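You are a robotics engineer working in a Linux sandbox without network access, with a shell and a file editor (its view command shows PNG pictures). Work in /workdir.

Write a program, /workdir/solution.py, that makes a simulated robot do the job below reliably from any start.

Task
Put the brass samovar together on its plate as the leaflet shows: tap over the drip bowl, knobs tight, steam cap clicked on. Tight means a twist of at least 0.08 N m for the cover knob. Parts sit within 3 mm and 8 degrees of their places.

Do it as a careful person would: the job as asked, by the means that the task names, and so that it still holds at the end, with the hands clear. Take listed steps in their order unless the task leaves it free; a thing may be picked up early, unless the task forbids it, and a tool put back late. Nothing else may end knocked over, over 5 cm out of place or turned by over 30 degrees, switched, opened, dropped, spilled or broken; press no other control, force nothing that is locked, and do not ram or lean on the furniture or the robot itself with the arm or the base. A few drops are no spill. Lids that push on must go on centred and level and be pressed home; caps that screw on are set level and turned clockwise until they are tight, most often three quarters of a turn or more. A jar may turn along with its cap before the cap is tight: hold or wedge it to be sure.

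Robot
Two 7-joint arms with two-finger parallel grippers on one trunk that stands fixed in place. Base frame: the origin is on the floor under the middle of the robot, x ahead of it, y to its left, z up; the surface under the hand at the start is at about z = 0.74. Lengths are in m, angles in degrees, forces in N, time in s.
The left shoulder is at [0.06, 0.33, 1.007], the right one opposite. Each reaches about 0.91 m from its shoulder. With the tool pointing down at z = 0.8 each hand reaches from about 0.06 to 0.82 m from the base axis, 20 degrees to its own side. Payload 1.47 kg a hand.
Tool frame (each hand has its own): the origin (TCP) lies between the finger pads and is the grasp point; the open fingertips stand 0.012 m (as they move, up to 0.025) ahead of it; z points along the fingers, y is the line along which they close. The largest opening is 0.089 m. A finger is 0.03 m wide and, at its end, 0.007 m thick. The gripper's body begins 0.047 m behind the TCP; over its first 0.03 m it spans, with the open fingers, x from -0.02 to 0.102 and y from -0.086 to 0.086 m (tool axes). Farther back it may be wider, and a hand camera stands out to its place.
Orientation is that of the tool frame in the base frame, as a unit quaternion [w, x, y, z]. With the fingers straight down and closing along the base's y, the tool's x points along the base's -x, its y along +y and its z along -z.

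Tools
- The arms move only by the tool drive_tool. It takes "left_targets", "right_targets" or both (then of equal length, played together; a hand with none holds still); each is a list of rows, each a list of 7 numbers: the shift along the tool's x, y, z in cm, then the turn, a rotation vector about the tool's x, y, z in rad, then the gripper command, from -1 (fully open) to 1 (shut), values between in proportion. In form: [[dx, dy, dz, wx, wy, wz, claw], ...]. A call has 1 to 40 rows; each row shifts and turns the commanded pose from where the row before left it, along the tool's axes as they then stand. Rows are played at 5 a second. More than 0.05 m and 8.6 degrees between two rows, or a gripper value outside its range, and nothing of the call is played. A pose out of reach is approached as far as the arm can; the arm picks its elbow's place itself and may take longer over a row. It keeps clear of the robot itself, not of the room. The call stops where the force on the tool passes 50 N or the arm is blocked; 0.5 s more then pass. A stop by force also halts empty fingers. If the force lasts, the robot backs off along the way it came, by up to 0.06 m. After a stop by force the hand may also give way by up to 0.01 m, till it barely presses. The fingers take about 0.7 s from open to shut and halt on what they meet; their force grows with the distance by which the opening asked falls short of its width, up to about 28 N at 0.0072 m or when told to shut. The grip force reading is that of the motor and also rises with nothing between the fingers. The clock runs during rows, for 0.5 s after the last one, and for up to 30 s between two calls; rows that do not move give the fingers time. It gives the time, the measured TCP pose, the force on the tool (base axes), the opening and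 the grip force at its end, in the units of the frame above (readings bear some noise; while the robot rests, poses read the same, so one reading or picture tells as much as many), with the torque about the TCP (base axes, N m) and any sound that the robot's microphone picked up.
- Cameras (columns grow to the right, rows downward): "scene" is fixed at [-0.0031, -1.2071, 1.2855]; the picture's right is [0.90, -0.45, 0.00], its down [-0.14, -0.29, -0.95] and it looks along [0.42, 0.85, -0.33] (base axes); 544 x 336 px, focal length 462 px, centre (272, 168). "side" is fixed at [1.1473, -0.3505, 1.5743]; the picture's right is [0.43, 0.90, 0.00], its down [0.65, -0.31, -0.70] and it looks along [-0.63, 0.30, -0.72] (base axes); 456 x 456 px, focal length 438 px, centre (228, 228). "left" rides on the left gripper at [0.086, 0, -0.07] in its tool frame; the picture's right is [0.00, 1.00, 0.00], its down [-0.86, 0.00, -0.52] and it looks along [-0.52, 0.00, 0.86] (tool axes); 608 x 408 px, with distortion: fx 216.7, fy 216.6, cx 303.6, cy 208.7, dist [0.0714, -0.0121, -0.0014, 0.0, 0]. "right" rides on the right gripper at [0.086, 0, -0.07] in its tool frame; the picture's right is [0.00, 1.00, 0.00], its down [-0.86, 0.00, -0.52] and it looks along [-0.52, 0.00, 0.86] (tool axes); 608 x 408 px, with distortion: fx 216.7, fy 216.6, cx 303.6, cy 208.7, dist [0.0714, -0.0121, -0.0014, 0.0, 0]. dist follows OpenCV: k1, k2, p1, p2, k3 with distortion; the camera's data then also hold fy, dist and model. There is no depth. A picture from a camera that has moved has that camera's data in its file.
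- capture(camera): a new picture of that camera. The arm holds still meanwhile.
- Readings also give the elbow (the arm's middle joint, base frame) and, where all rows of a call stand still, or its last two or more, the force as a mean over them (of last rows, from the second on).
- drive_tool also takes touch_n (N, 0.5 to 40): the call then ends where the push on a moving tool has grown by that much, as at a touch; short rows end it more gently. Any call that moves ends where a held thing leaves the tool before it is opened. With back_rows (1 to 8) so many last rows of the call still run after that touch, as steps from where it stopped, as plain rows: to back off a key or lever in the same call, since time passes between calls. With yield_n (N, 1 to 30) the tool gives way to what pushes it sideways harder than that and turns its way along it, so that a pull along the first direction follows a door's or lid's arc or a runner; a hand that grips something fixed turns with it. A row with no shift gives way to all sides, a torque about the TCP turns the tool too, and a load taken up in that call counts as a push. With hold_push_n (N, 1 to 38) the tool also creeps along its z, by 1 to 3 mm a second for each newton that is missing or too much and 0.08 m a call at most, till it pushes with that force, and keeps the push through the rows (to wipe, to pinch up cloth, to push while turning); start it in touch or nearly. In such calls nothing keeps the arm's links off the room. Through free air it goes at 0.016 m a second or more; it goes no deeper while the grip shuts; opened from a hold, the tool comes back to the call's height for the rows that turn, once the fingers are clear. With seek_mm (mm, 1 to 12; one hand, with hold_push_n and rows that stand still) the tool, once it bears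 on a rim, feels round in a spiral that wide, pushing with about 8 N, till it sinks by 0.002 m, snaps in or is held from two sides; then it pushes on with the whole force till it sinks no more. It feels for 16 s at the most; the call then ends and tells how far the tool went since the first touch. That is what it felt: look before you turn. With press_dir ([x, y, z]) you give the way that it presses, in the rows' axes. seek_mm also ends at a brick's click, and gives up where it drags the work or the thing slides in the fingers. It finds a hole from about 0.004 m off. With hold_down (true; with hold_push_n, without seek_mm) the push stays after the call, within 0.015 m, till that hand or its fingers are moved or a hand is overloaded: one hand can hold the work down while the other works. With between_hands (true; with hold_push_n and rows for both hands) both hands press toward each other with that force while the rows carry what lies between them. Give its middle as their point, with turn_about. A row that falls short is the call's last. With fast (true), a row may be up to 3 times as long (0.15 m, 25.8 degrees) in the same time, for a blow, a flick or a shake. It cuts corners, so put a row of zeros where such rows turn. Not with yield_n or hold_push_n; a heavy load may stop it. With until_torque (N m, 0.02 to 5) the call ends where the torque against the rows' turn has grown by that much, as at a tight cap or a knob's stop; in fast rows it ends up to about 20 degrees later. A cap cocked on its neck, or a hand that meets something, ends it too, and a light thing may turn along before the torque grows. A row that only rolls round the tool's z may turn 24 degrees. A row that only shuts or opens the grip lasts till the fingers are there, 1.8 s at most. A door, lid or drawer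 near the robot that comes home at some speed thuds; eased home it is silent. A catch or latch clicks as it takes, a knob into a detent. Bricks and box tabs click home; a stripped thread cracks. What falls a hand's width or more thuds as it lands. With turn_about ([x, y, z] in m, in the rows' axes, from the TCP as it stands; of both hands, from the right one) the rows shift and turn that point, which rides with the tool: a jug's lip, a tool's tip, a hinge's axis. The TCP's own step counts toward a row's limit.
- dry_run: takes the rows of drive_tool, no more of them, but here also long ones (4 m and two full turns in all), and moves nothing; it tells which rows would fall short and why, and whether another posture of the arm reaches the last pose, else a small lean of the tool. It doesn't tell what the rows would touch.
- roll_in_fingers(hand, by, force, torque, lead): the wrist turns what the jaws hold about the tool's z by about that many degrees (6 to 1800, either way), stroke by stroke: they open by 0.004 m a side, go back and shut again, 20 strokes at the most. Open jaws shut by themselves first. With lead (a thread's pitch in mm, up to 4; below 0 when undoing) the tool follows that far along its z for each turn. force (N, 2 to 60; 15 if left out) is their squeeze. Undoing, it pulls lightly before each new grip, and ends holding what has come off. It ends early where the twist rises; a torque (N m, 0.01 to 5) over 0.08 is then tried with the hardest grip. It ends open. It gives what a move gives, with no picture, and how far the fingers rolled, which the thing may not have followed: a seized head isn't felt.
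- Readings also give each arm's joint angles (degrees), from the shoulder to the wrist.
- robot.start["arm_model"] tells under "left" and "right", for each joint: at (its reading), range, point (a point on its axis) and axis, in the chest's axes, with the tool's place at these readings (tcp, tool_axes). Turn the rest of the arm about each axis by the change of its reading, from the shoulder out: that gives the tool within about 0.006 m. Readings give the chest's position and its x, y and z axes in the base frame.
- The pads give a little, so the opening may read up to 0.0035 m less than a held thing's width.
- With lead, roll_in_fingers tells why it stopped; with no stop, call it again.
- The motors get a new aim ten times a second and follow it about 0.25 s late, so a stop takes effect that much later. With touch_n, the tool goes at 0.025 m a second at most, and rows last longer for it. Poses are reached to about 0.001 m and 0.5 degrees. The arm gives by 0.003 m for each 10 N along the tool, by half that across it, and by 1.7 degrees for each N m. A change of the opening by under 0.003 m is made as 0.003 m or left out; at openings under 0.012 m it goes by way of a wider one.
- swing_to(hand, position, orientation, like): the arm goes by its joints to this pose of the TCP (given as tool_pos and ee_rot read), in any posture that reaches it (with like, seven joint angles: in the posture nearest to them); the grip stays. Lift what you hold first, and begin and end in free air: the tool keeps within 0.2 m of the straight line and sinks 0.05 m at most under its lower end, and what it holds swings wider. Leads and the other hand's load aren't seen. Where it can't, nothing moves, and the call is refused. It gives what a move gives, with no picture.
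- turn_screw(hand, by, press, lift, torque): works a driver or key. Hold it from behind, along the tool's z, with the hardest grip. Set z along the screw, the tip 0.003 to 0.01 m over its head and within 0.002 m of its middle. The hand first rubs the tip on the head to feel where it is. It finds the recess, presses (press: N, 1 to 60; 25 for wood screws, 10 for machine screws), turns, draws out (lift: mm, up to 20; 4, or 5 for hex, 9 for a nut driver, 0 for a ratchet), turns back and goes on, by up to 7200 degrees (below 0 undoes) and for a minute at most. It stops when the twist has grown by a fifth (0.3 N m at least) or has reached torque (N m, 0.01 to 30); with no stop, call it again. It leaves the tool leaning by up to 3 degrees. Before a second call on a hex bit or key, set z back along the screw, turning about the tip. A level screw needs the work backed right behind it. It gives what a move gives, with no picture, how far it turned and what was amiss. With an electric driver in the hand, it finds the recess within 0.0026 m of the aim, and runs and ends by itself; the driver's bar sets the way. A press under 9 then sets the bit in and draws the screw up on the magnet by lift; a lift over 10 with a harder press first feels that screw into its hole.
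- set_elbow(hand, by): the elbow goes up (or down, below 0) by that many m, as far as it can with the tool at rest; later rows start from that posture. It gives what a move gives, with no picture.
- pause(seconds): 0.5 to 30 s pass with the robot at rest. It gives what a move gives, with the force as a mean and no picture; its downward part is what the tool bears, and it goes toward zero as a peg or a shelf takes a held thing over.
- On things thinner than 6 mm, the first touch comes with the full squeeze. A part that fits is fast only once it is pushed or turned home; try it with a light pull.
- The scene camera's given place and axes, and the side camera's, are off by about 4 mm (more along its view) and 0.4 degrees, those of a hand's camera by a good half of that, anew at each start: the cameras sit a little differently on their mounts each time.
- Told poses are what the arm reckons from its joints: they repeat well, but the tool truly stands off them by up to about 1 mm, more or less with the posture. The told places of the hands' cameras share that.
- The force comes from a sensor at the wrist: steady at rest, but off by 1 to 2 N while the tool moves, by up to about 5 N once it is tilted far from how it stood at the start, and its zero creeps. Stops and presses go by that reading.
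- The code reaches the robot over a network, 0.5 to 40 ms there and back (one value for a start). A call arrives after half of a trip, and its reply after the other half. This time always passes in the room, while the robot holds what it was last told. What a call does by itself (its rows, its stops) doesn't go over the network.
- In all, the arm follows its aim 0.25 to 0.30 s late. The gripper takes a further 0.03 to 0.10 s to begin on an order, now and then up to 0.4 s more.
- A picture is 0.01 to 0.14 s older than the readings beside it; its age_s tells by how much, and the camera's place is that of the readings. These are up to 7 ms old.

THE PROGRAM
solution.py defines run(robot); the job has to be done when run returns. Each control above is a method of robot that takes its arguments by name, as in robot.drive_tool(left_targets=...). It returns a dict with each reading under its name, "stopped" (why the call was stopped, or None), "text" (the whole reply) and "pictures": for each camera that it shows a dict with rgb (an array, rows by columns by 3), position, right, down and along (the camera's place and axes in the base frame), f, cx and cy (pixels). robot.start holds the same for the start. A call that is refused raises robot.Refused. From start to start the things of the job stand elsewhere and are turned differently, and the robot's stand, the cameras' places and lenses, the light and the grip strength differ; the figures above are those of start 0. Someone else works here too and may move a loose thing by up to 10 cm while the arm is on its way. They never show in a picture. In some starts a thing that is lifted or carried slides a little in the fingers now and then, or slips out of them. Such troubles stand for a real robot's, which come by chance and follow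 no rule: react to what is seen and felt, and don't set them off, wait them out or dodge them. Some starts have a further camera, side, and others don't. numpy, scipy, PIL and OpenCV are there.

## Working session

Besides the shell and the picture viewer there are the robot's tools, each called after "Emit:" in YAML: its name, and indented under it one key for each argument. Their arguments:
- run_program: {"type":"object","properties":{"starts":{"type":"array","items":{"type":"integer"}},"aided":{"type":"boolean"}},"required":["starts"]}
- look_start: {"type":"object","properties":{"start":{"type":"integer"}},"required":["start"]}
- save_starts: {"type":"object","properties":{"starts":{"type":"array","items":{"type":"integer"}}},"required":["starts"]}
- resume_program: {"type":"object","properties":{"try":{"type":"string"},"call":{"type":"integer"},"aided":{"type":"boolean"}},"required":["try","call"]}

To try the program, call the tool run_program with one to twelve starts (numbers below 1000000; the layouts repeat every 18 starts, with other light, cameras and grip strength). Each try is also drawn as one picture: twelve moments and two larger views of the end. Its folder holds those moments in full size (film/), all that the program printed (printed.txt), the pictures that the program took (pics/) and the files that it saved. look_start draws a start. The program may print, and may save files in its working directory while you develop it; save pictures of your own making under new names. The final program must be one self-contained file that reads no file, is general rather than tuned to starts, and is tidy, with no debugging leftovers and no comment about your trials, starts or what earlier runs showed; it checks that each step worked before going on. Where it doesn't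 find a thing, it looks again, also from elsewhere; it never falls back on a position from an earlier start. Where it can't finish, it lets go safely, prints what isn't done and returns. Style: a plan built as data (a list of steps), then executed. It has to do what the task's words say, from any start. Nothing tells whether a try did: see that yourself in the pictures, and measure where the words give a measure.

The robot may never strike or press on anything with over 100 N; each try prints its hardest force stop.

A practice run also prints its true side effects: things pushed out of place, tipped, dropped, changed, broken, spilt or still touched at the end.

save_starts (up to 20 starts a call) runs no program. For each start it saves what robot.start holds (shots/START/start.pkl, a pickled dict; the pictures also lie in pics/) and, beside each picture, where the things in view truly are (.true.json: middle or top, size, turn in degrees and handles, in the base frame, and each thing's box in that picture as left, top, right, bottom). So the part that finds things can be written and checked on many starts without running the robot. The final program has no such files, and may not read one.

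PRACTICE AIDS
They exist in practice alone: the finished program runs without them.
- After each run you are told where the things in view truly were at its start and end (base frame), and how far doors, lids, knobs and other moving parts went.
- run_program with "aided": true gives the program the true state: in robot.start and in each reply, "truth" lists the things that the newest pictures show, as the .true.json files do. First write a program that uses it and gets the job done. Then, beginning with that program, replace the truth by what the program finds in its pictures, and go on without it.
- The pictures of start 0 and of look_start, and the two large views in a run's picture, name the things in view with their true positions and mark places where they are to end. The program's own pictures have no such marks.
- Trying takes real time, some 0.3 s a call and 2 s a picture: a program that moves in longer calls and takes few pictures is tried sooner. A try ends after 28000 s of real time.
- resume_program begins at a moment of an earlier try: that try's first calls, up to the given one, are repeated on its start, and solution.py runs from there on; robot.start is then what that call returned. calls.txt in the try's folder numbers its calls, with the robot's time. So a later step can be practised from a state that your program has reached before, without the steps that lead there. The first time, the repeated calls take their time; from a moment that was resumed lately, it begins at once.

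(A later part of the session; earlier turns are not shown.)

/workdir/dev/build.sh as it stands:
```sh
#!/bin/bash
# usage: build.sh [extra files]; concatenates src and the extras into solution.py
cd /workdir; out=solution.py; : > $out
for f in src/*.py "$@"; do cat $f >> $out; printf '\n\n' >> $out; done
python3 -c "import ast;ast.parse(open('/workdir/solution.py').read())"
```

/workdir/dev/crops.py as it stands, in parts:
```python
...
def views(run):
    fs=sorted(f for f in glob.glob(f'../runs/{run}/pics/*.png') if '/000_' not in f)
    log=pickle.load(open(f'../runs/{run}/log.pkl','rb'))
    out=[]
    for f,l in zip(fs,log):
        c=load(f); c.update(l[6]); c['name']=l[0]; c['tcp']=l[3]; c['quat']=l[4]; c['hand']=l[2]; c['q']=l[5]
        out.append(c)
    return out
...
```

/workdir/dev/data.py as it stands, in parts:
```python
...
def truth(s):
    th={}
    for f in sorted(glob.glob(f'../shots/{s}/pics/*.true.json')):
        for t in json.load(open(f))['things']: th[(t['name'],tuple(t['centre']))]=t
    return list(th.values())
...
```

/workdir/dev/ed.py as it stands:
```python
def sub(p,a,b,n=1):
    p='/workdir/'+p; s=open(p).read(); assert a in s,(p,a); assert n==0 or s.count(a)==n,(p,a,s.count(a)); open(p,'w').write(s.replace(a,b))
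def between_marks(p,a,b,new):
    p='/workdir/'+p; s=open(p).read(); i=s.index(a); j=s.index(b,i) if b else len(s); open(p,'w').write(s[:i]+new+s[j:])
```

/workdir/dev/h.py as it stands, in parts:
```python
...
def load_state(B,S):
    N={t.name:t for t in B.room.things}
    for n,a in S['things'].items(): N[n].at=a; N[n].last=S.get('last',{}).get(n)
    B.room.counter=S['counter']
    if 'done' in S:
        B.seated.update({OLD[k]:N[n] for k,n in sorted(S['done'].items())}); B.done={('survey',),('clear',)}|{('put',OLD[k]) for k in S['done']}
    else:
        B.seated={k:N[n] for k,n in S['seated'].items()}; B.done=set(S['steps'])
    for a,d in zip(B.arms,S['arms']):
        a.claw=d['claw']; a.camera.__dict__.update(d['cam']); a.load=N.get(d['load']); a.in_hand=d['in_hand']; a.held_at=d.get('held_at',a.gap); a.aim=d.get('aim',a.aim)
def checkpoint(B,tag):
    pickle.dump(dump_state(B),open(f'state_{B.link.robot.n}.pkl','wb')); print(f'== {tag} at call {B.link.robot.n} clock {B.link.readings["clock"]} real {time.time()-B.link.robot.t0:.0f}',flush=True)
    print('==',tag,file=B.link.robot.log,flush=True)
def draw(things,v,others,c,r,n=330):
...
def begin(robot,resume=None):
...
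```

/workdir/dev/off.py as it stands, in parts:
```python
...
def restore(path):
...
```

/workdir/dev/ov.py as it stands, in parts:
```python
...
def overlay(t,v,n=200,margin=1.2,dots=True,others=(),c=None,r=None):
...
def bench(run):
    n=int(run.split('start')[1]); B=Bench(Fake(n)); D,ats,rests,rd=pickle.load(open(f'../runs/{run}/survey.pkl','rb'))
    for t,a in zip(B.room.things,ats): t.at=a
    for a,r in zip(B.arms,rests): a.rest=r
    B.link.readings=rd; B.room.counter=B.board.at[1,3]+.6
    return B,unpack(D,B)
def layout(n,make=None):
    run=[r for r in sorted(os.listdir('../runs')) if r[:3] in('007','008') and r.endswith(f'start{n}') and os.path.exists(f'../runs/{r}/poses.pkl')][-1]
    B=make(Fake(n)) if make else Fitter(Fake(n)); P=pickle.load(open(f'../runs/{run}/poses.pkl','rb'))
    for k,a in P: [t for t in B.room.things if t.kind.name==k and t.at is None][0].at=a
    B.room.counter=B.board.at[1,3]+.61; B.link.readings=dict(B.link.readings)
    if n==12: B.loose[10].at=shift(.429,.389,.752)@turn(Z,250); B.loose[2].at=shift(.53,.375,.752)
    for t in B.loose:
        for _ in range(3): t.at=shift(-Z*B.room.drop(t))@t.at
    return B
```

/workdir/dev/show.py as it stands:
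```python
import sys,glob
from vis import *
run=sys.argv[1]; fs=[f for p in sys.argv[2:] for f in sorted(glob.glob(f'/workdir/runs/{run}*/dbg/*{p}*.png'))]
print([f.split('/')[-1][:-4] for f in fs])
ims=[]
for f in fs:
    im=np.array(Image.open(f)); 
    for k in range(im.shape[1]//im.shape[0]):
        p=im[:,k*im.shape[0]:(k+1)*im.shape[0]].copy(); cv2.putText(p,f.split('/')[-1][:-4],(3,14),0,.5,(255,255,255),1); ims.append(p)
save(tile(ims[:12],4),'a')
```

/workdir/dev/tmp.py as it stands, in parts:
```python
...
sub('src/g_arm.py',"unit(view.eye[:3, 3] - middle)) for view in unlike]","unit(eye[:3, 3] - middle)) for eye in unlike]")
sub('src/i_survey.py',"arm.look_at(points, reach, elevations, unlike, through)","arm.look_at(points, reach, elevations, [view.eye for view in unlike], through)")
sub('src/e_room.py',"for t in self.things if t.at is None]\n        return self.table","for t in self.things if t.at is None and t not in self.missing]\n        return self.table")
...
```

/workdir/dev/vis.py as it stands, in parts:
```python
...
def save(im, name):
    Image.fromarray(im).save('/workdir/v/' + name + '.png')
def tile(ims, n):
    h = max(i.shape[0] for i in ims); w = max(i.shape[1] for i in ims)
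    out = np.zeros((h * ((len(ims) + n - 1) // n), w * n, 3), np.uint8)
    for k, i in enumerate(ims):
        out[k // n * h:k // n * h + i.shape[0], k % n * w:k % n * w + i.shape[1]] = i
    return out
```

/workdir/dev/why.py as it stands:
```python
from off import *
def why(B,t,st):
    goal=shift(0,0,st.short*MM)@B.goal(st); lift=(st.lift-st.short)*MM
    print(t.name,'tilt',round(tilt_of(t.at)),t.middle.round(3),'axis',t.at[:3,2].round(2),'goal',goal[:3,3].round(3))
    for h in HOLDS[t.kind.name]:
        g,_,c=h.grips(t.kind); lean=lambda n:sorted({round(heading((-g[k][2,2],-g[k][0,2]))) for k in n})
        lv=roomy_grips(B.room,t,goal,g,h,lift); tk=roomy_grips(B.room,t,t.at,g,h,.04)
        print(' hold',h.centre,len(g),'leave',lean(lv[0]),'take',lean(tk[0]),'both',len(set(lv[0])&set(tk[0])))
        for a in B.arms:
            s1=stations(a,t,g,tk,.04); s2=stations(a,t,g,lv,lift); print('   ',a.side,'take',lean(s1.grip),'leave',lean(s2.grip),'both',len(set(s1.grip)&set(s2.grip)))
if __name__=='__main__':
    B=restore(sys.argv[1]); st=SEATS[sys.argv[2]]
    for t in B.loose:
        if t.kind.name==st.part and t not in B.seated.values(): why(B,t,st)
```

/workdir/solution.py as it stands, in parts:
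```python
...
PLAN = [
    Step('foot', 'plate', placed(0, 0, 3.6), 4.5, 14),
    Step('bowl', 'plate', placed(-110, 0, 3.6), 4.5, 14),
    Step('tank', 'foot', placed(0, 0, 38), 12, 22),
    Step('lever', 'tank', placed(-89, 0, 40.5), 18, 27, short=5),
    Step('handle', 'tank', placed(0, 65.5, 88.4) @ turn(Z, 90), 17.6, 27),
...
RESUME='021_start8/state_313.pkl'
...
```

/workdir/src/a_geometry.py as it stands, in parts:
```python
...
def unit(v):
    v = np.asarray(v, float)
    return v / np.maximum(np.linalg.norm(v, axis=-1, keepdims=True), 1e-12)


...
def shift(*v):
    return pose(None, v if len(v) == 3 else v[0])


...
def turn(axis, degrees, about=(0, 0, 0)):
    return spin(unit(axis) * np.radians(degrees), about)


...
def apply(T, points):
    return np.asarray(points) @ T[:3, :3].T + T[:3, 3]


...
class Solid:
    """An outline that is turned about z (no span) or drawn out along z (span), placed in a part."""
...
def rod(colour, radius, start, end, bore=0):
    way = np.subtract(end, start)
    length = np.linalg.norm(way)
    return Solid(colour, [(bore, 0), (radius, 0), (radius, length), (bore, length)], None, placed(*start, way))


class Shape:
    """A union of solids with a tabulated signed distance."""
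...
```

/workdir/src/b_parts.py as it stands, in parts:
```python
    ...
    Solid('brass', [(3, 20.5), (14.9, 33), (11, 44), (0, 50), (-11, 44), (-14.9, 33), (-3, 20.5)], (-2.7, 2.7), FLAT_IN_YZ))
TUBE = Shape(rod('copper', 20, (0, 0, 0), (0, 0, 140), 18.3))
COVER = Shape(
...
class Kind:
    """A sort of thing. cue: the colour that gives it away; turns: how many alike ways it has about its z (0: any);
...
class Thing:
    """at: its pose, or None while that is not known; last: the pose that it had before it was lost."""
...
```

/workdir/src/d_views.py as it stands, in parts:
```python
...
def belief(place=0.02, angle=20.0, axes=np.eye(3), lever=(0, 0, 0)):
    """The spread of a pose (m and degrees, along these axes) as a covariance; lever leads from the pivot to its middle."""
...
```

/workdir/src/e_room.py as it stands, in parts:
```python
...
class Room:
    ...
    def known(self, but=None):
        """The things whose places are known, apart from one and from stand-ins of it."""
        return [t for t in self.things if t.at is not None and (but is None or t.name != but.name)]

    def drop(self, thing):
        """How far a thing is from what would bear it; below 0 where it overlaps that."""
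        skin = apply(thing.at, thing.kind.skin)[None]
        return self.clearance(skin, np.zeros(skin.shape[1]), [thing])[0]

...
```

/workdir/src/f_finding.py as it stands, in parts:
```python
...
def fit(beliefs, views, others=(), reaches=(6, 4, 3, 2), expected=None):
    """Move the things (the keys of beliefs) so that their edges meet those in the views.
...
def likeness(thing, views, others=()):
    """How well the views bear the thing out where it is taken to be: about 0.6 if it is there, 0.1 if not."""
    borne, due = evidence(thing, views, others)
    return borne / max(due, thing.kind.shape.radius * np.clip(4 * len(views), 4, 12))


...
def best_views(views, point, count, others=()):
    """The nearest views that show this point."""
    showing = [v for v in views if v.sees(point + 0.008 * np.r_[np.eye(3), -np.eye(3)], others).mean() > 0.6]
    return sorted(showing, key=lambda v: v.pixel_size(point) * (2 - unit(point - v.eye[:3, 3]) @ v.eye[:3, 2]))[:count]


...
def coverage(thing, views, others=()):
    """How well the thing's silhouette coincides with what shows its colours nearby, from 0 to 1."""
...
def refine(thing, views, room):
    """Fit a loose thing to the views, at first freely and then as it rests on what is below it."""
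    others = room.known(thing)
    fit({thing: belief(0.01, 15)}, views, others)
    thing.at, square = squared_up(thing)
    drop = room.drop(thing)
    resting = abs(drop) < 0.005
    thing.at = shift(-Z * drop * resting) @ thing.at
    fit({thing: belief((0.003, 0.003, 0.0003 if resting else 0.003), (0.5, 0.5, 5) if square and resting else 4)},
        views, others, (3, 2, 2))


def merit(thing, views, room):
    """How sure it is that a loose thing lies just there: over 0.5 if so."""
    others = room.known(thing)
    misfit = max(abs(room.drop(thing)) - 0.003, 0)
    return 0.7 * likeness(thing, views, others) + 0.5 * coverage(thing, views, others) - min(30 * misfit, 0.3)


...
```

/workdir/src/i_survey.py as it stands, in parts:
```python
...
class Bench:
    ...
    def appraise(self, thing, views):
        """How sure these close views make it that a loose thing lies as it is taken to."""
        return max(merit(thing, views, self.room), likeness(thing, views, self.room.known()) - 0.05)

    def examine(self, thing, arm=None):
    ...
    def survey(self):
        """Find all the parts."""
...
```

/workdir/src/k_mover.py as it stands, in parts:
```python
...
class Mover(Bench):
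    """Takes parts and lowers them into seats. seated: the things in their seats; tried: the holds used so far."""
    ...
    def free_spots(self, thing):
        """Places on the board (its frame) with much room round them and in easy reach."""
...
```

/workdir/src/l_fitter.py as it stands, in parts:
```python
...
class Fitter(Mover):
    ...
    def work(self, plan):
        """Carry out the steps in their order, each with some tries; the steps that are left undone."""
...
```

```bash
cd /workdir; cat > dev/x1.py <<'E'
class Enough(Exception): pass
def run(robot):
    B=begin(robot,RESUME); count=[0]; w=Mover.withdraw
    def withdraw(s):
        count[0]+=1
        if count[0]>SETBACKS: raise Enough
        w(s)
    Mover.withdraw=withdraw
    if RESUME and 'prepare' in globals(): prepare(B)
    try: print('LEFT',B.work(PLAN))
    except Enough: print('ENOUGH',[s for s in PLAN if s not in B.done][:1])
    except Exception: traceback.print_exc(file=sys.stdout)
    checkpoint(B,'end')
E
cat > dev/go.sh <<'E'
#!/bin/bash
# usage: go.sh RESUME|None SETBACKS [extra]
cd /workdir; r=$1; [ "$r" != None ] && r="'$r'"; printf "RESUME=$r\nSETBACKS=$2\n" > dev/cfg.py; shift; shift; dev/build.sh dev/h.py dev/cfg.py dev/x1.py "$@"
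E
chmod +x dev/go.sh; dev/go.sh 012_start8/state_208.pkl 0
```

```text
(no output)
```

Emit:
resume_program:
  try: "012_start8"
  call: 208
  aided: true

```text
start 8: the program ran to its end; ended at 371 s after 3 calls; force stops 0; side effects: none; picture: runs/023_start8/film.png
truly, at the start (base frame, m): keyhole plate middle [0.583, 0.03, 0.757], turned -90.0 degrees; samovar foot middle [0.463, 0.181, 0.777], turned 75.0 degrees; drip bowl middle [0.47, 0.305, 0.769], turned -90.0 degrees; samovar tank middle [0.73, 0.242, 0.814], turned -36.0 degrees; tap lever middle [0.636, 0.436, 0.777], turned 100.0 degrees; fire tube middle [0.629, 0.553, 0.76], turned 0.0 degrees; tank cover middle [0.495, -0.155, 0.763], turned -90.0 degrees; side handle middle [0.484, 0.458, 0.757], turned 22.0 degrees; side handle middle [0.475, -0.386, 0.757], turned 62.0 degrees; chimney crown middle [0.618, -0.154, 0.77], turned 149.0 degrees; little teapot middle [0.653, -0.36, 0.786], turned 143.0 degrees; little teapot top middle [0.801, 0.065, 0.755], turned -108.0 degrees; cover knob middle [0.698, -0.235, 0.762], turned 144.0 degrees; cover knob middle [0.594, -0.227, 0.762], turned 15.0 degrees; steam cap middle [0.463, -0.24, 0.76], turned -2.0 degrees; samovar parts board middle [0.58, 0.03, 0.756], turned -90.0 degrees
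truly, at the end (base frame, m): keyhole plate middle [0.583, 0.03, 0.757], turned -90.0 degrees; samovar foot middle [0.63, 0.03, 0.781], turned 61.0 degrees; drip bowl middle [0.52, 0.03, 0.773], turned -27.0 degrees; samovar tank middle [0.602, 0.03, 0.857], turned -90.0 degrees; tap lever middle [0.54, 0.03, 0.86], turned 90.0 degrees; fire tube middle [0.629, 0.553, 0.76], turned 0.0 degrees; tank cover middle [0.495, -0.155, 0.763], turned -90.0 degrees; side handle middle [0.629, 0.109, 0.899], turned 90.0 degrees; side handle middle [0.63, -0.049, 0.899], turned -90.0 degrees; chimney crown middle [0.618, -0.154, 0.77], turned 149.0 degrees; little teapot middle [0.653, -0.36, 0.786], turned 143.0 degrees; little teapot top middle [0.801, 0.065, 0.755], turned -108.0 degrees; cover knob middle [0.696, -0.232, 0.763], turned 118.0 degrees; cover knob middle [0.597, -0.226, 0.763], turned 27.0 degrees; steam cap middle [0.465, -0.24, 0.76], turned -11.0 degrees; dill bunch middle [0.71, 0.751, 0.876], turned -85.0 degrees
[put fire tube 208-211 t371 r15 c5] put fire tube: no way to take the tube 1
ENOUGH [('put', 'fire tube')]
== end at call 211 clock 370.7 real 15
```

```bash
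cd /workdir/dev; cat ../runs/023_start8/log.txt | cut -c1-220; python3 why.py 023_start8/state_211.pkl 'fire tube' | cut -c1-220; python3 - <<'E'
from why import *
B=restore('023_start8/state_211.pkl'); t=B.loose[2]; print(B.free_spots(t),B.room.counter)
E
```

```text
== put fire tube
209 t367.6 r9 swing_to right   [0.2797, -0.3603, 1.1397] [-6, -46, -1, 126, -1, 101, -6] F [-0.2, 0.2, 0.0] M [-0.05, -0.03, 0.01] gap 0.058 0.0  
210 t370.7 r12 swing_to left   [0.5559, 0.4561, 0.8351] [-2, 14, -1, 133, -87, 41, 87] F [1.0, 0.2, 0.1] M [-0.05, 0.1, 0.08] gap 0.058 0.1  
211 tNone r14 capture left  
   # examine tube 1 [1.   0.83] true-mine [-1.3 -5.5  7.5] tilt 90/87.2 yaw 90.0/82.1
   # SETBACK no way to take the tube 1
== end
tube 1 tilt 87 [0.63  0.559 0.753] axis [0.   1.   0.05] goal [0.63  0.031 0.809]
 hold (0, 0, 118) 16 leave [-75, -60, -45, -30, -15, 0, 15, 30, 45, 60, 75] take [] both 0
    left take [] leave [-75, -60, -45, -30, -15, 15, 30, 45, 60, 75] both 0
    right take [] leave [-75, -60, -45, -30, -15, 15, 30, 45, 60, 75] both 0
 hold (0, 0, 130) 16 leave [-75, -60, -45, -30, -15, 0, 15, 30, 45, 60, 75] take [] both 0
    left take [] leave [-75, -60, -45, -30, -15, 15, 30, 45, 60, 75] both 0
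    right take [] leave [-75, -60, -45, -30, -15, 15, 30, 45, 60, 75] both 0
 hold (0, 0, 85) 19 leave [-30, -15, 0, 15, 30] take [] both 0
    left take [] leave [-30, -15, 0, 15, 30] both 0
    right take [] leave [-30, -15, 15, 30] both 0
 hold (0, 0, 55) 14 leave [] take [] both 0
    left take [] leave [] both 0
    right take [] leave [] both 0
[array([-0.1 ,  0.24,  0.  ]), array([0.02, 0.3 , 0.  ]), array([-0.1 , -0.38,  0.  ])] 0.6304699250687918
```

```bash
cd /workdir/dev; python3 show.py 023 examine
```

```text
['211_examine_tube']
```

View /workdir/v/a.png

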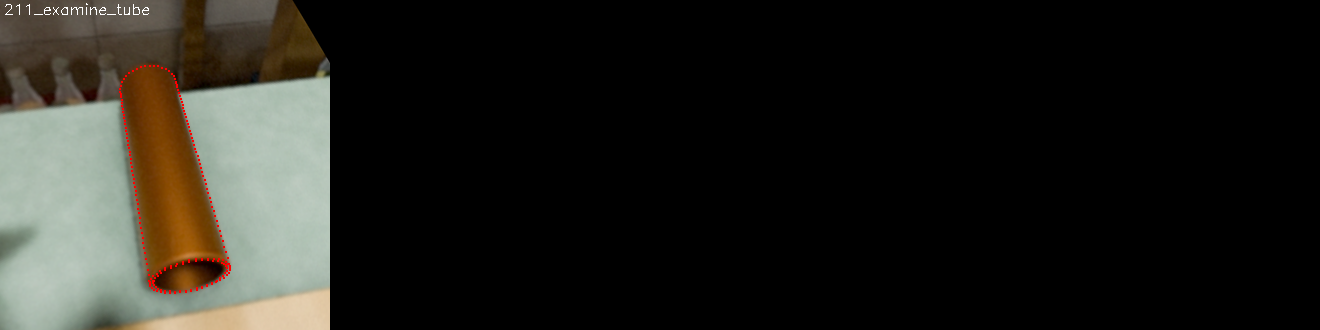

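```bash
cd /workdir/dev; cat > t7.py <<'E'
from off import *
B,(t,),V=restore('023_start8/dbg/211_examine_tube.pkl'); v=V[0]
t.at=shift(.629,.553,.76)@turn(X,-90)@shift(0,0,-.07)
ims=[overlay(t,v,500,dots=d,c=apply(t.at,Z*z),r=.03) for z in (0,.14) for d in (0,1)]
save(tile(ims,4),'a')
E
python3 t7.py; ls ../v
```

```text
a.png
a1.png
a2.png
c1.png
c2.png
c3.png
f1.png
h1.png
h2.png
leafA.png
leafB.png
leafC.png
m1.png
m2.png
o1.png
o2.png
s0_left.png
s0_right.png
s0_scene.png
s0_side.png
s1.png
```

View /workdir/v/a.png

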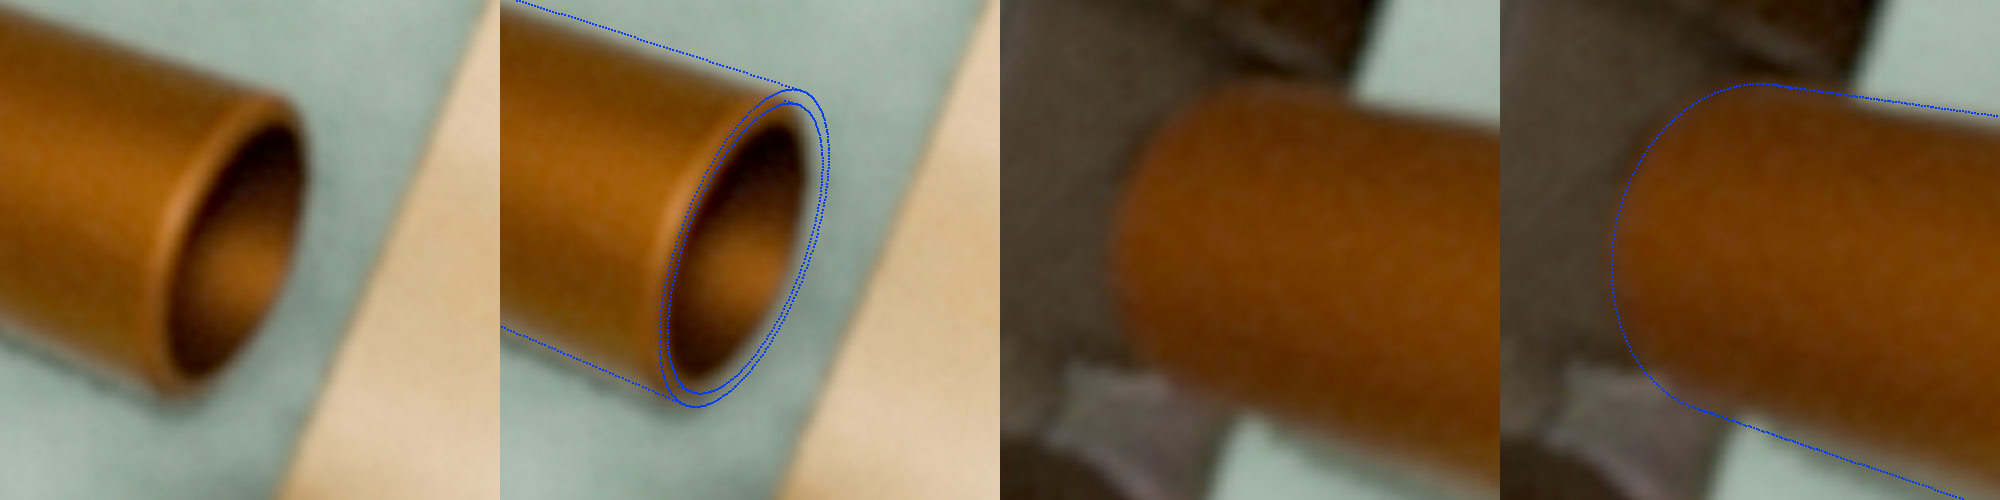

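```bash
cd /workdir/dev; cat > t8.py <<'E'
from off import *
ims=[]
for run in ('007_start1','007_start2','007_start14','007_start17','007_start0','007_start5'):
    n=int(run.split('start')[1]); B,V=bench(run); T=[t for t in truth(n) if 'tube' in t['name']][0]; print(T)
    t=B.loose[2]; t.at=shift(T['centre'])@turn(X,-T['tilt'])@shift(0,0,-.07)
    for v in best_views(V,t.middle,2):
        ims.append(draw([t],v,[],t.middle,.085,330) if len(ims)%2 else draw([],v,[],t.middle,.085,330))
save(tile(ims,6),'a')
E
python3 t8.py
```

```text
Traceback (most recent call last):
  File "/workdir/dev/t8.py", line 4, in <module>
    n=int(run.split('start')[1]); B,V=bench(run); T=[t for t in truth(n) if 'tube' in t['name']][0]; print(T)
                                      ~~~~~^^^^^
  File "/workdir/dev/ov.py", line 26, in bench
    n=int(run.split('start')[1]); B=Bench(Fake(n)); D,ats,rests,rd=pickle.load(open(f'../runs/{run}/survey.pkl','rb'))
                                                                               ~~~~^^^^^^^^^^^^^^^^^^^^^^^^^^^^^^^^^^
FileNotFoundError: [Errno 2] No such file or directory: '../runs/007_start1/survey.pkl'
```

View /workdir/v/a.png

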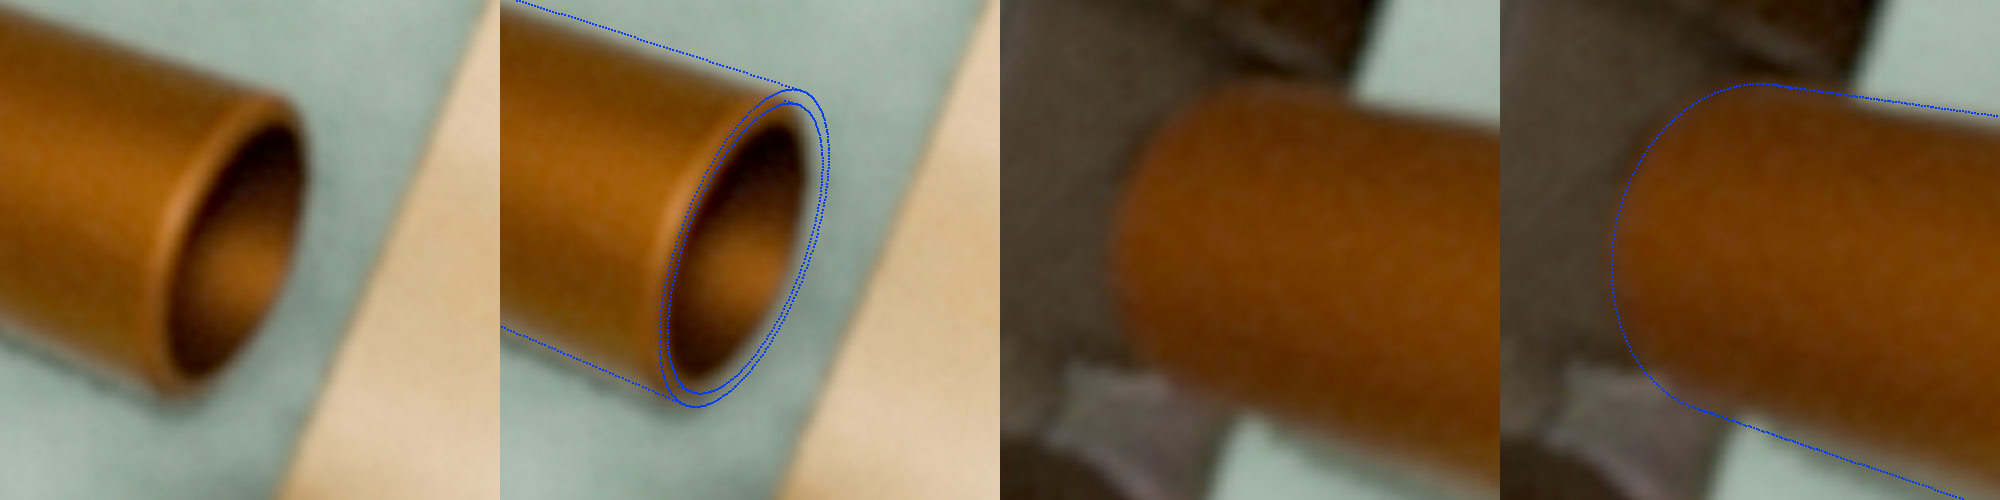

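View /workdir/v/leafA.png

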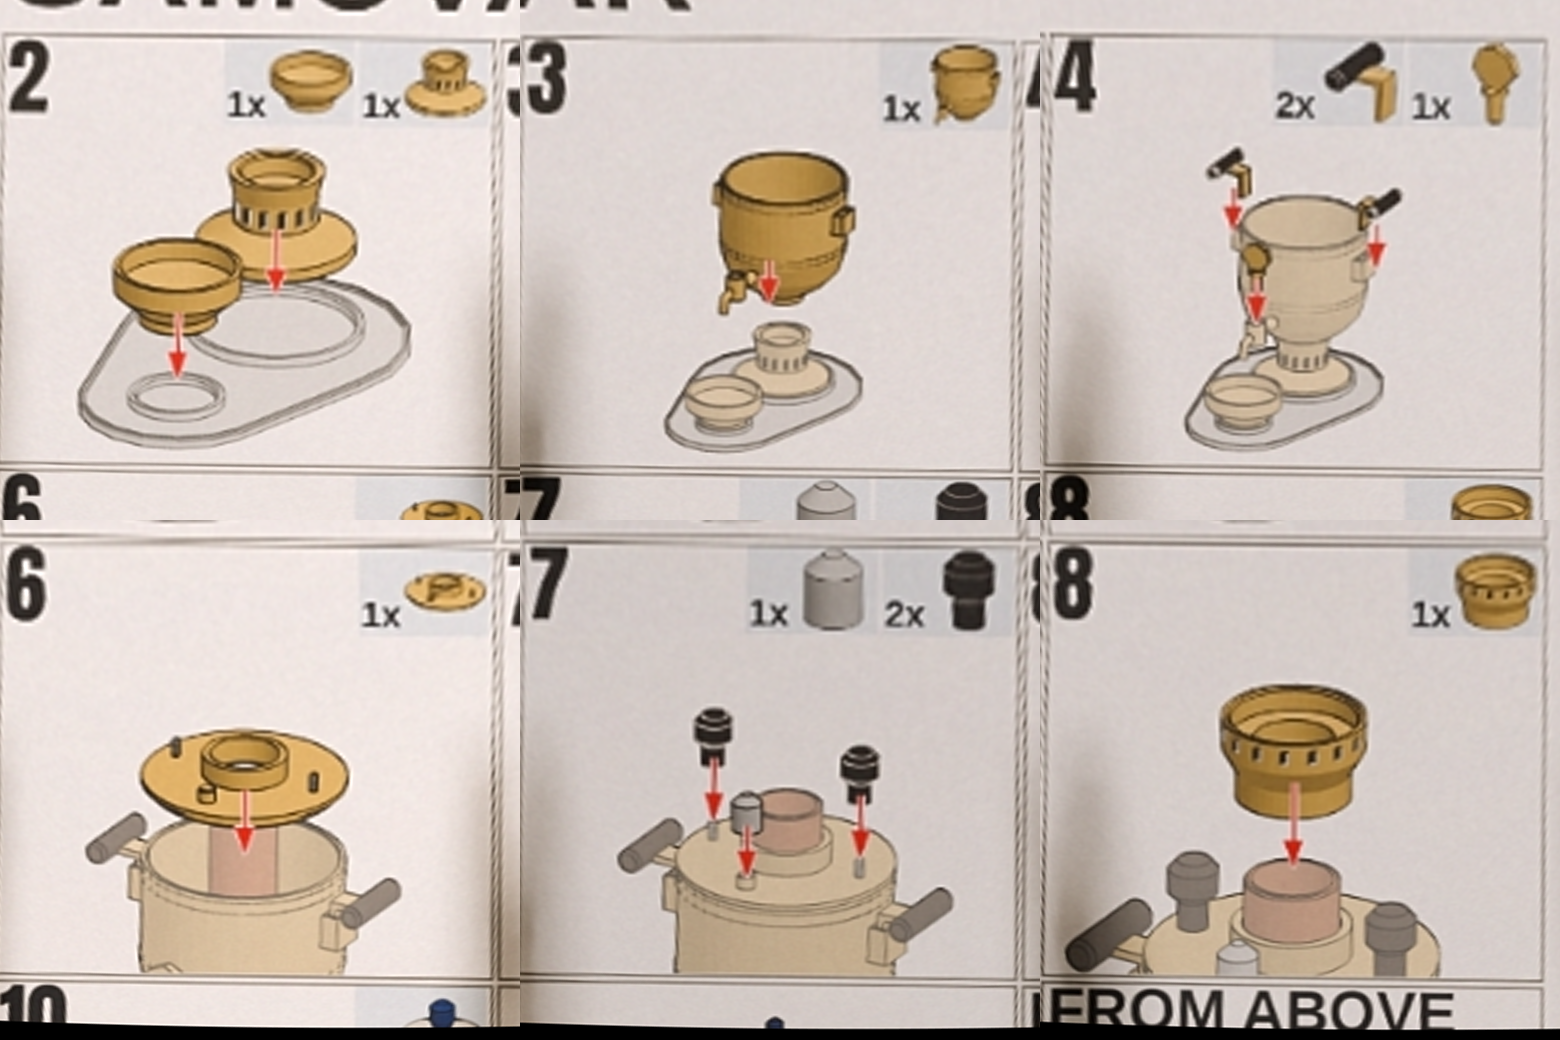

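```bash
cd /workdir/dev; ls ../runs/00[78]*/survey.pkl | tr '\n' ' '; python3 - <<'E'
from ed import *
sub('dev/t8.py',"('007_start1','007_start2','007_start14','007_start17','007_start0','007_start5')","[f.split('/')[2] for f in sorted(glob.glob('../runs/00[78]*/survey.pkl'))][:9]")
E
python3 t8.py | cut -c1-130
```

```text
../runs/008_start10/survey.pkl ../runs/008_start11/survey.pkl ../runs/008_start15/survey.pkl ../runs/008_start16/survey.pkl ../runs/008_start3/survey.pkl ../runs/008_start4/survey.pkl ../runs/008_start6/survey.pkl ../runs/008_start7/survey.pkl ../runs/008_start8/survey.pkl ../runs/008_start9/survey.pkl {'name': 'fire tube', 'centre': [0.568, 0.417, 0.822], 'size': [0.04, 0.04, 0.14], 'yaw': 174.0, 'tilt': 0, 'foot_top_z': [0.752, 
{'name': 'fire tube', 'centre': [0.54, 0.364, 0.822], 'size': [0.04, 0.04, 0.14], 'yaw': 24.0, 'tilt': 0, 'foot_top_z': [0.752, 0.
{'name': 'fire tube', 'centre': [0.652, 0.413, 0.822], 'size': [0.04, 0.04, 0.14], 'yaw': -35.0, 'tilt': 0, 'foot_top_z': [0.752, 
{'name': 'fire tube', 'centre': [0.383, 0.41, 0.81], 'size': [0.04, 0.04, 0.14], 'yaw': 168.0, 'tilt': 0, 'foot_top_z': [0.74, 0.8
{'name': 'fire tube', 'centre': [0.508, 0.673, 0.759], 'size': [0.04, 0.04, 0.14], 'yaw': 179.0, 'tilt': 90, 'foot_top_z': [0.731,
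{'name': 'fire tube', 'centre': [0.551, 0.394, 0.81], 'size': [0.04, 0.04, 0.14], 'yaw': -81.0, 'tilt': 0, 'foot_top_z': [0.74, 0.
{'name': 'fire tube', 'centre': [0.438, 0.552, 0.81], 'size': [0.04, 0.04, 0.14], 'yaw': 0.0, 'tilt': 0, 'foot_top_z': [0.74, 0.88
{'name': 'fire tube', 'centre': [0.591, 0.316, 0.822], 'size': [0.04, 0.04, 0.14], 'yaw': -26.0, 'tilt': 0, 'foot_top_z': [0.752, 
{'name': 'fire tube', 'centre': [0.629, 0.553, 0.76], 'size': [0.04, 0.04, 0.14], 'yaw': 0.0, 'tilt': 90, 'foot_top_z': [0.737, 0.
```

View /workdir/v/a.png

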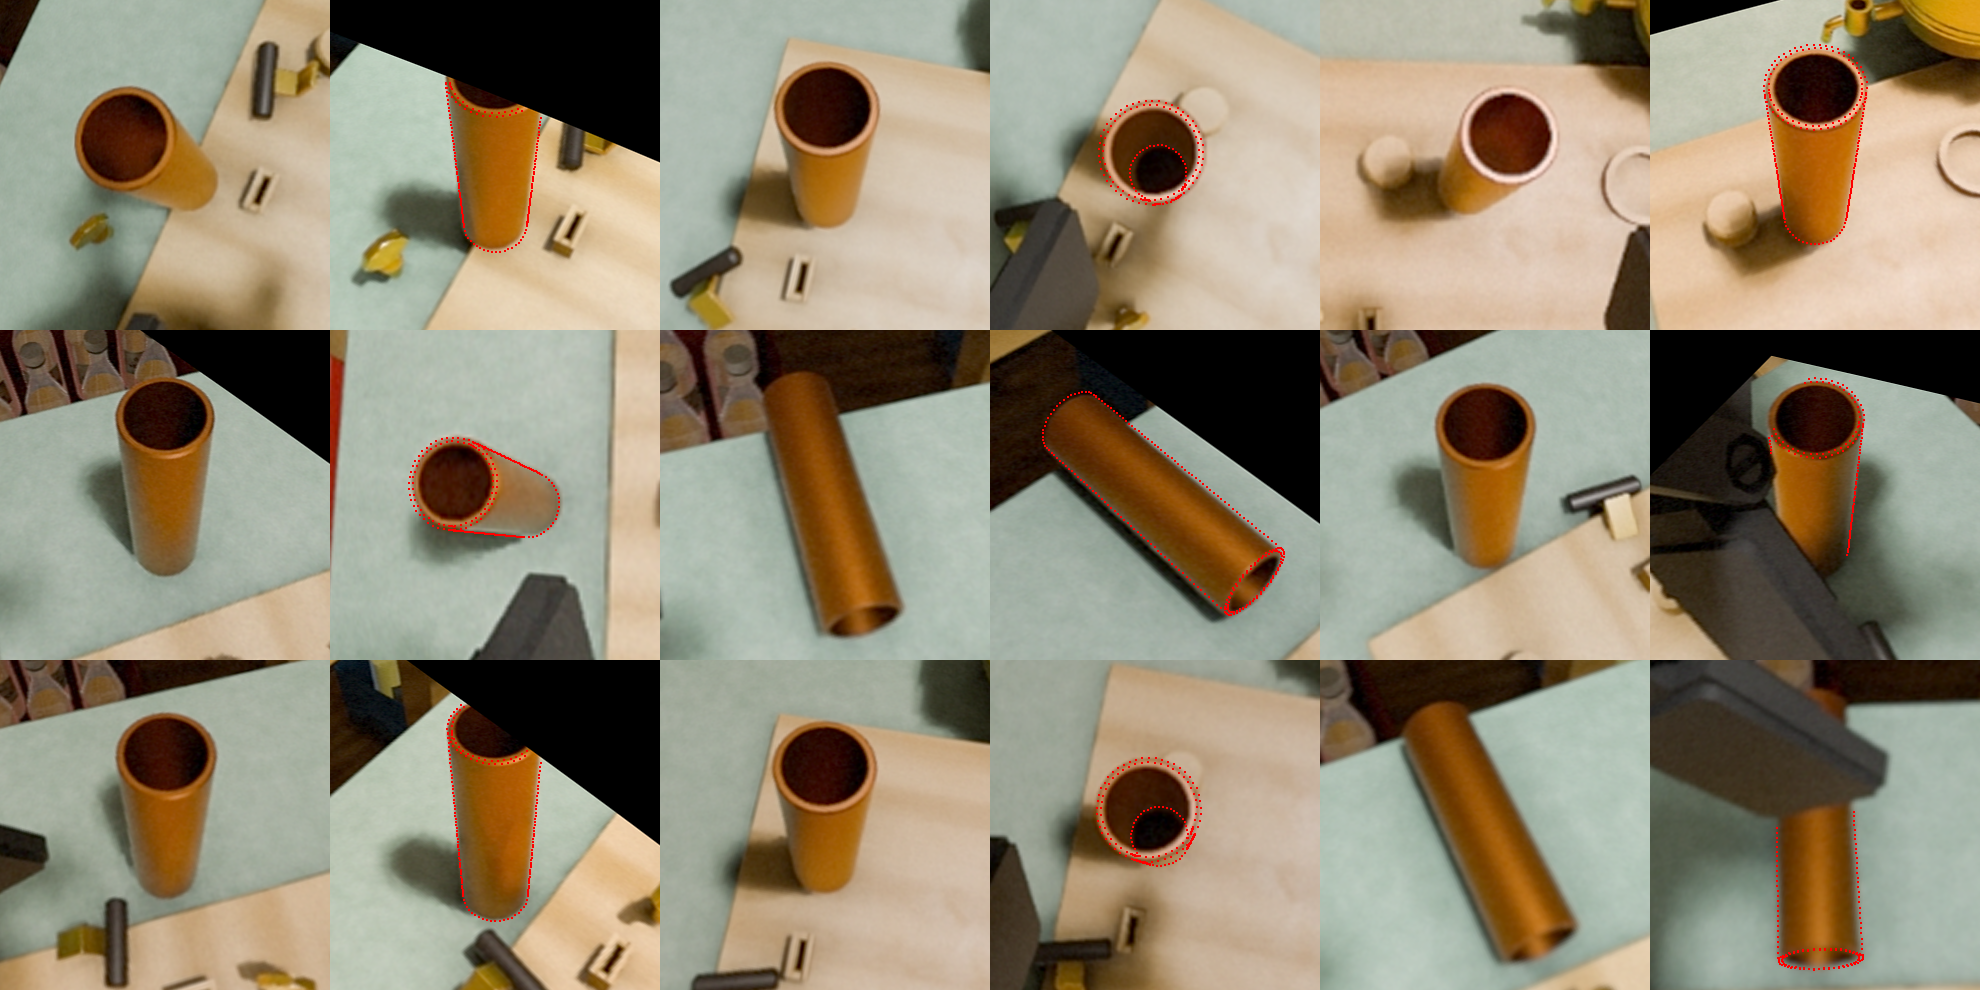

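```bash
cd /workdir/dev; cat > t9.py <<'E'
from off import *
data=[]
for run in [f.split('/')[2] for f in sorted(glob.glob('../runs/008*/survey.pkl'))]:
    n=int(run.split('start')[1]); B,V=bench(run); T=[t for t in truth(n) if 'tube' in t['name']][0]
    at=shift(T['centre'])@turn(X,-T['tilt'])@shift(0,0,-.07); data.append((at,best_views(V,np.array(T['centre']),3)))
B,(t,),V=restore('023_start8/dbg/211_examine_tube.pkl'); data.append((shift(.629,.553,.76)@turn(X,-90)@shift(0,0,-.07),V))
def score(R,b,c,L=140):
    K=Kind('tube',Shape(Solid('copper',[(b,0),(R-c,0),(R,c),(R,L-c),(R-c,L),(b,L)])),'copper',0); s=[];e=[]
    for at,V in data:
        t=Thing('t',K,at); fit({t:belief(.01,10)},V,(),(4,3,2)); s.append(likeness(t,V)); e.append((t.middle-apply(at,Z*.07))*1000)
    e=np.array(e); print(R,b,c,np.mean(s).round(3),'err',e.mean(0).round(1),np.sqrt((e**2).sum(1).mean()).round(2),e[-1].round(1),flush=True)
for R,b,c in [(20,18.3,.01),(20,17,1),(20,17,1.5),(20,16.5,1.5),(19.6,17,1),(19.6,16.5,1),(19.6,17,1.5),(19.2,16.5,1),(19.2,17,.7)]: score(R,b,c)
E
python3 t9.py
```

```text
20 18.3 0.01 0.809 err [ 0.6  1.  -3.6] 4.58 [ 1.3  5.5 -7.1]
20 17 1 0.833 err [ 0.3  0.7 -2.3] 2.99 [ 0.6  4.1 -4.7]
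20 17 1.5 0.828 err [ 0.1  0.4 -1.7] 2.25 [ 0.   2.9 -2.7]
20 16.5 1.5 0.828 err [-0.1  0.2 -0.8] 1.63 [-0.3  2.4 -1.8]
19.6 17 1 0.841 err [-0.   0.2 -1.1] 2.24 [ 0.7  3.5 -3.7]
19.6 16.5 1 0.843 err [-0.2  0.1 -0.5] 2.26 [ 0.8  3.8 -3.9]
19.6 17 1.5 0.843 err [-0.1  0.  -0.6] 1.87 [ 0.5  2.7 -2.5]
19.2 16.5 1 0.848 err [-0.5 -0.4  0.5] 2.32 [ 0.5  2.3 -1.5]
19.2 17 0.7 0.848 err [-0.3 -0.2 -0.3] 2.2 [ 0.6  2.6 -2.2]
```

```bash
cd /workdir/dev; python3 - <<'E'
from ed import *
sub('src/b_parts.py',"TUBE = Shape(rod('copper', 20, (0, 0, 0), (0, 0, 140), 18.3))","TUBE = Shape(Solid('copper', [(16.6, 0), (18.3, 0), (19.8, 1.5), (19.8, 138.5), (18.3, 140), (16.6, 140)]))")
sub('src/f_finding.py',"""    resting = abs(drop) < 0.005
    thing.at = shift(-Z * drop * resting) @ thing.at
""","""    resting = abs(drop) < 0.004 + 0.1 * thing.kind.shape.radius
    ray = unit(thing.middle - views[0].eye[:3, 3]) if len(views) == 1 else -Z
    thing.at = shift(ray / max(-ray[2], 0.4) * drop * resting) @ thing.at
""")
sub('src/f_finding.py',"""def merit(thing, views, room):
    \"\"\"How sure it is that a loose thing lies just there: over 0.5 if so.\"\"\"
    others = room.known(thing)
    misfit = max(abs(room.drop(thing)) - 0.003, 0)
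    return 0.7 * likeness(thing, views, others) + 0.5 * coverage(thing, views, others) - min(30 * misfit, 0.3)
""","""def merit(thing, views, room, close=False):
    \"\"\"How sure it is that a loose thing lies just there: over 0.5 if so. In close views its edges may be enough.\"\"\"
    others = room.known(thing)
    edges, misfit = likeness(thing, views, others), max(abs(room.drop(thing)) - 0.003, 0)
    return max(0.7 * edges + 0.5 * coverage(thing, views, others), close * (edges - 0.05)) - min(30 * misfit, 0.3)
""")
sub('src/i_survey.py',"""        \"\"\"How sure these close views make it that a loose thing lies as it is taken to.\"\"\"
        return max(merit(thing, views, self.room), likeness(thing, views, self.room.known()) - 0.05)
""","""        return merit(thing, views, self.room, close=True)
""")
sub('dev/h.py',"B.room.counter=S['counter']","B.room.counter=B.board.at[1,3]+.61")
E
cd ..; dev/go.sh 012_start8/state_208.pkl 0
```

```text
(no output)
```

Emit:
resume_program:
  try: "012_start8"
  call: 208
  aided: true

```text
start 8: the program ran to its end; ended at 509 s after 78 calls; force stops 0; side effects: picnic tube is still touched; picture: runs/024_start8/film.png
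truly, at the start (base frame, m): keyhole plate middle [0.583, 0.03, 0.757], turned -90.0 degrees; samovar foot middle [0.463, 0.181, 0.777], turned 75.0 degrees; drip bowl middle [0.47, 0.305, 0.769], turned -90.0 degrees; samovar tank middle [0.73, 0.242, 0.814], turned -36.0 degrees; tap lever middle [0.636, 0.436, 0.777], turned 100.0 degrees; fire tube middle [0.629, 0.553, 0.76], turned 0.0 degrees; tank cover middle [0.495, -0.155, 0.763], turned -90.0 degrees; side handle middle [0.484, 0.458, 0.757], turned 22.0 degrees; side handle middle [0.475, -0.386, 0.757], turned 62.0 degrees; chimney crown middle [0.618, -0.154, 0.77], turned 149.0 degrees; little teapot middle [0.653, -0.36, 0.786], turned 143.0 degrees; little teapot top middle [0.801, 0.065, 0.755], turned -108.0 degrees; cover knob middle [0.698, -0.235, 0.762], turned 144.0 degrees; cover knob middle [0.594, -0.227, 0.762], turned 15.0 degrees; steam cap middle [0.463, -0.24, 0.76], turned -2.0 degrees; samovar parts board middle [0.58, 0.03, 0.756], turned -90.0 degrees
truly, at the end (base frame, m): keyhole plate middle [0.583, 0.03, 0.757], turned -90.0 degrees; samovar foot middle [0.63, 0.03, 0.781], turned 61.0 degrees; drip bowl middle [0.52, 0.03, 0.773], turned -27.0 degrees; samovar tank middle [0.601, 0.03, 0.857], turned -90.0 degrees; tap lever middle [0.54, 0.03, 0.86], turned 90.0 degrees; fire tube middle [0.629, 0.028, 1.006], turned -16.0 degrees; tank cover middle [0.495, -0.155, 0.763], turned -90.0 degrees; side handle middle [0.629, 0.109, 0.899], turned 90.0 degrees; side handle middle [0.628, -0.049, 0.899], turned -90.0 degrees; chimney crown middle [0.618, -0.154, 0.77], turned 149.0 degrees; little teapot middle [0.653, -0.36, 0.786], turned 143.0 degrees; little teapot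 top middle [0.801, 0.065, 0.755], turned -108.0 degrees; cover knob middle [0.696, -0.232, 0.763], turned 118.0 degrees; cover knob middle [0.597, -0.226, 0.763], turned 27.0 degrees; steam cap middle [0.465, -0.24, 0.76], turned -11.0 degrees; samovar parts board middle [0.58, 0.03, 0.756], turned -90.0 degrees
[put fire tube 208-286 t509 r383 c16] put fire tube: the tube 1 would not go in
ENOUGH [('put', 'fire tube')]
== end at call 286 clock 509.4 real 383
```

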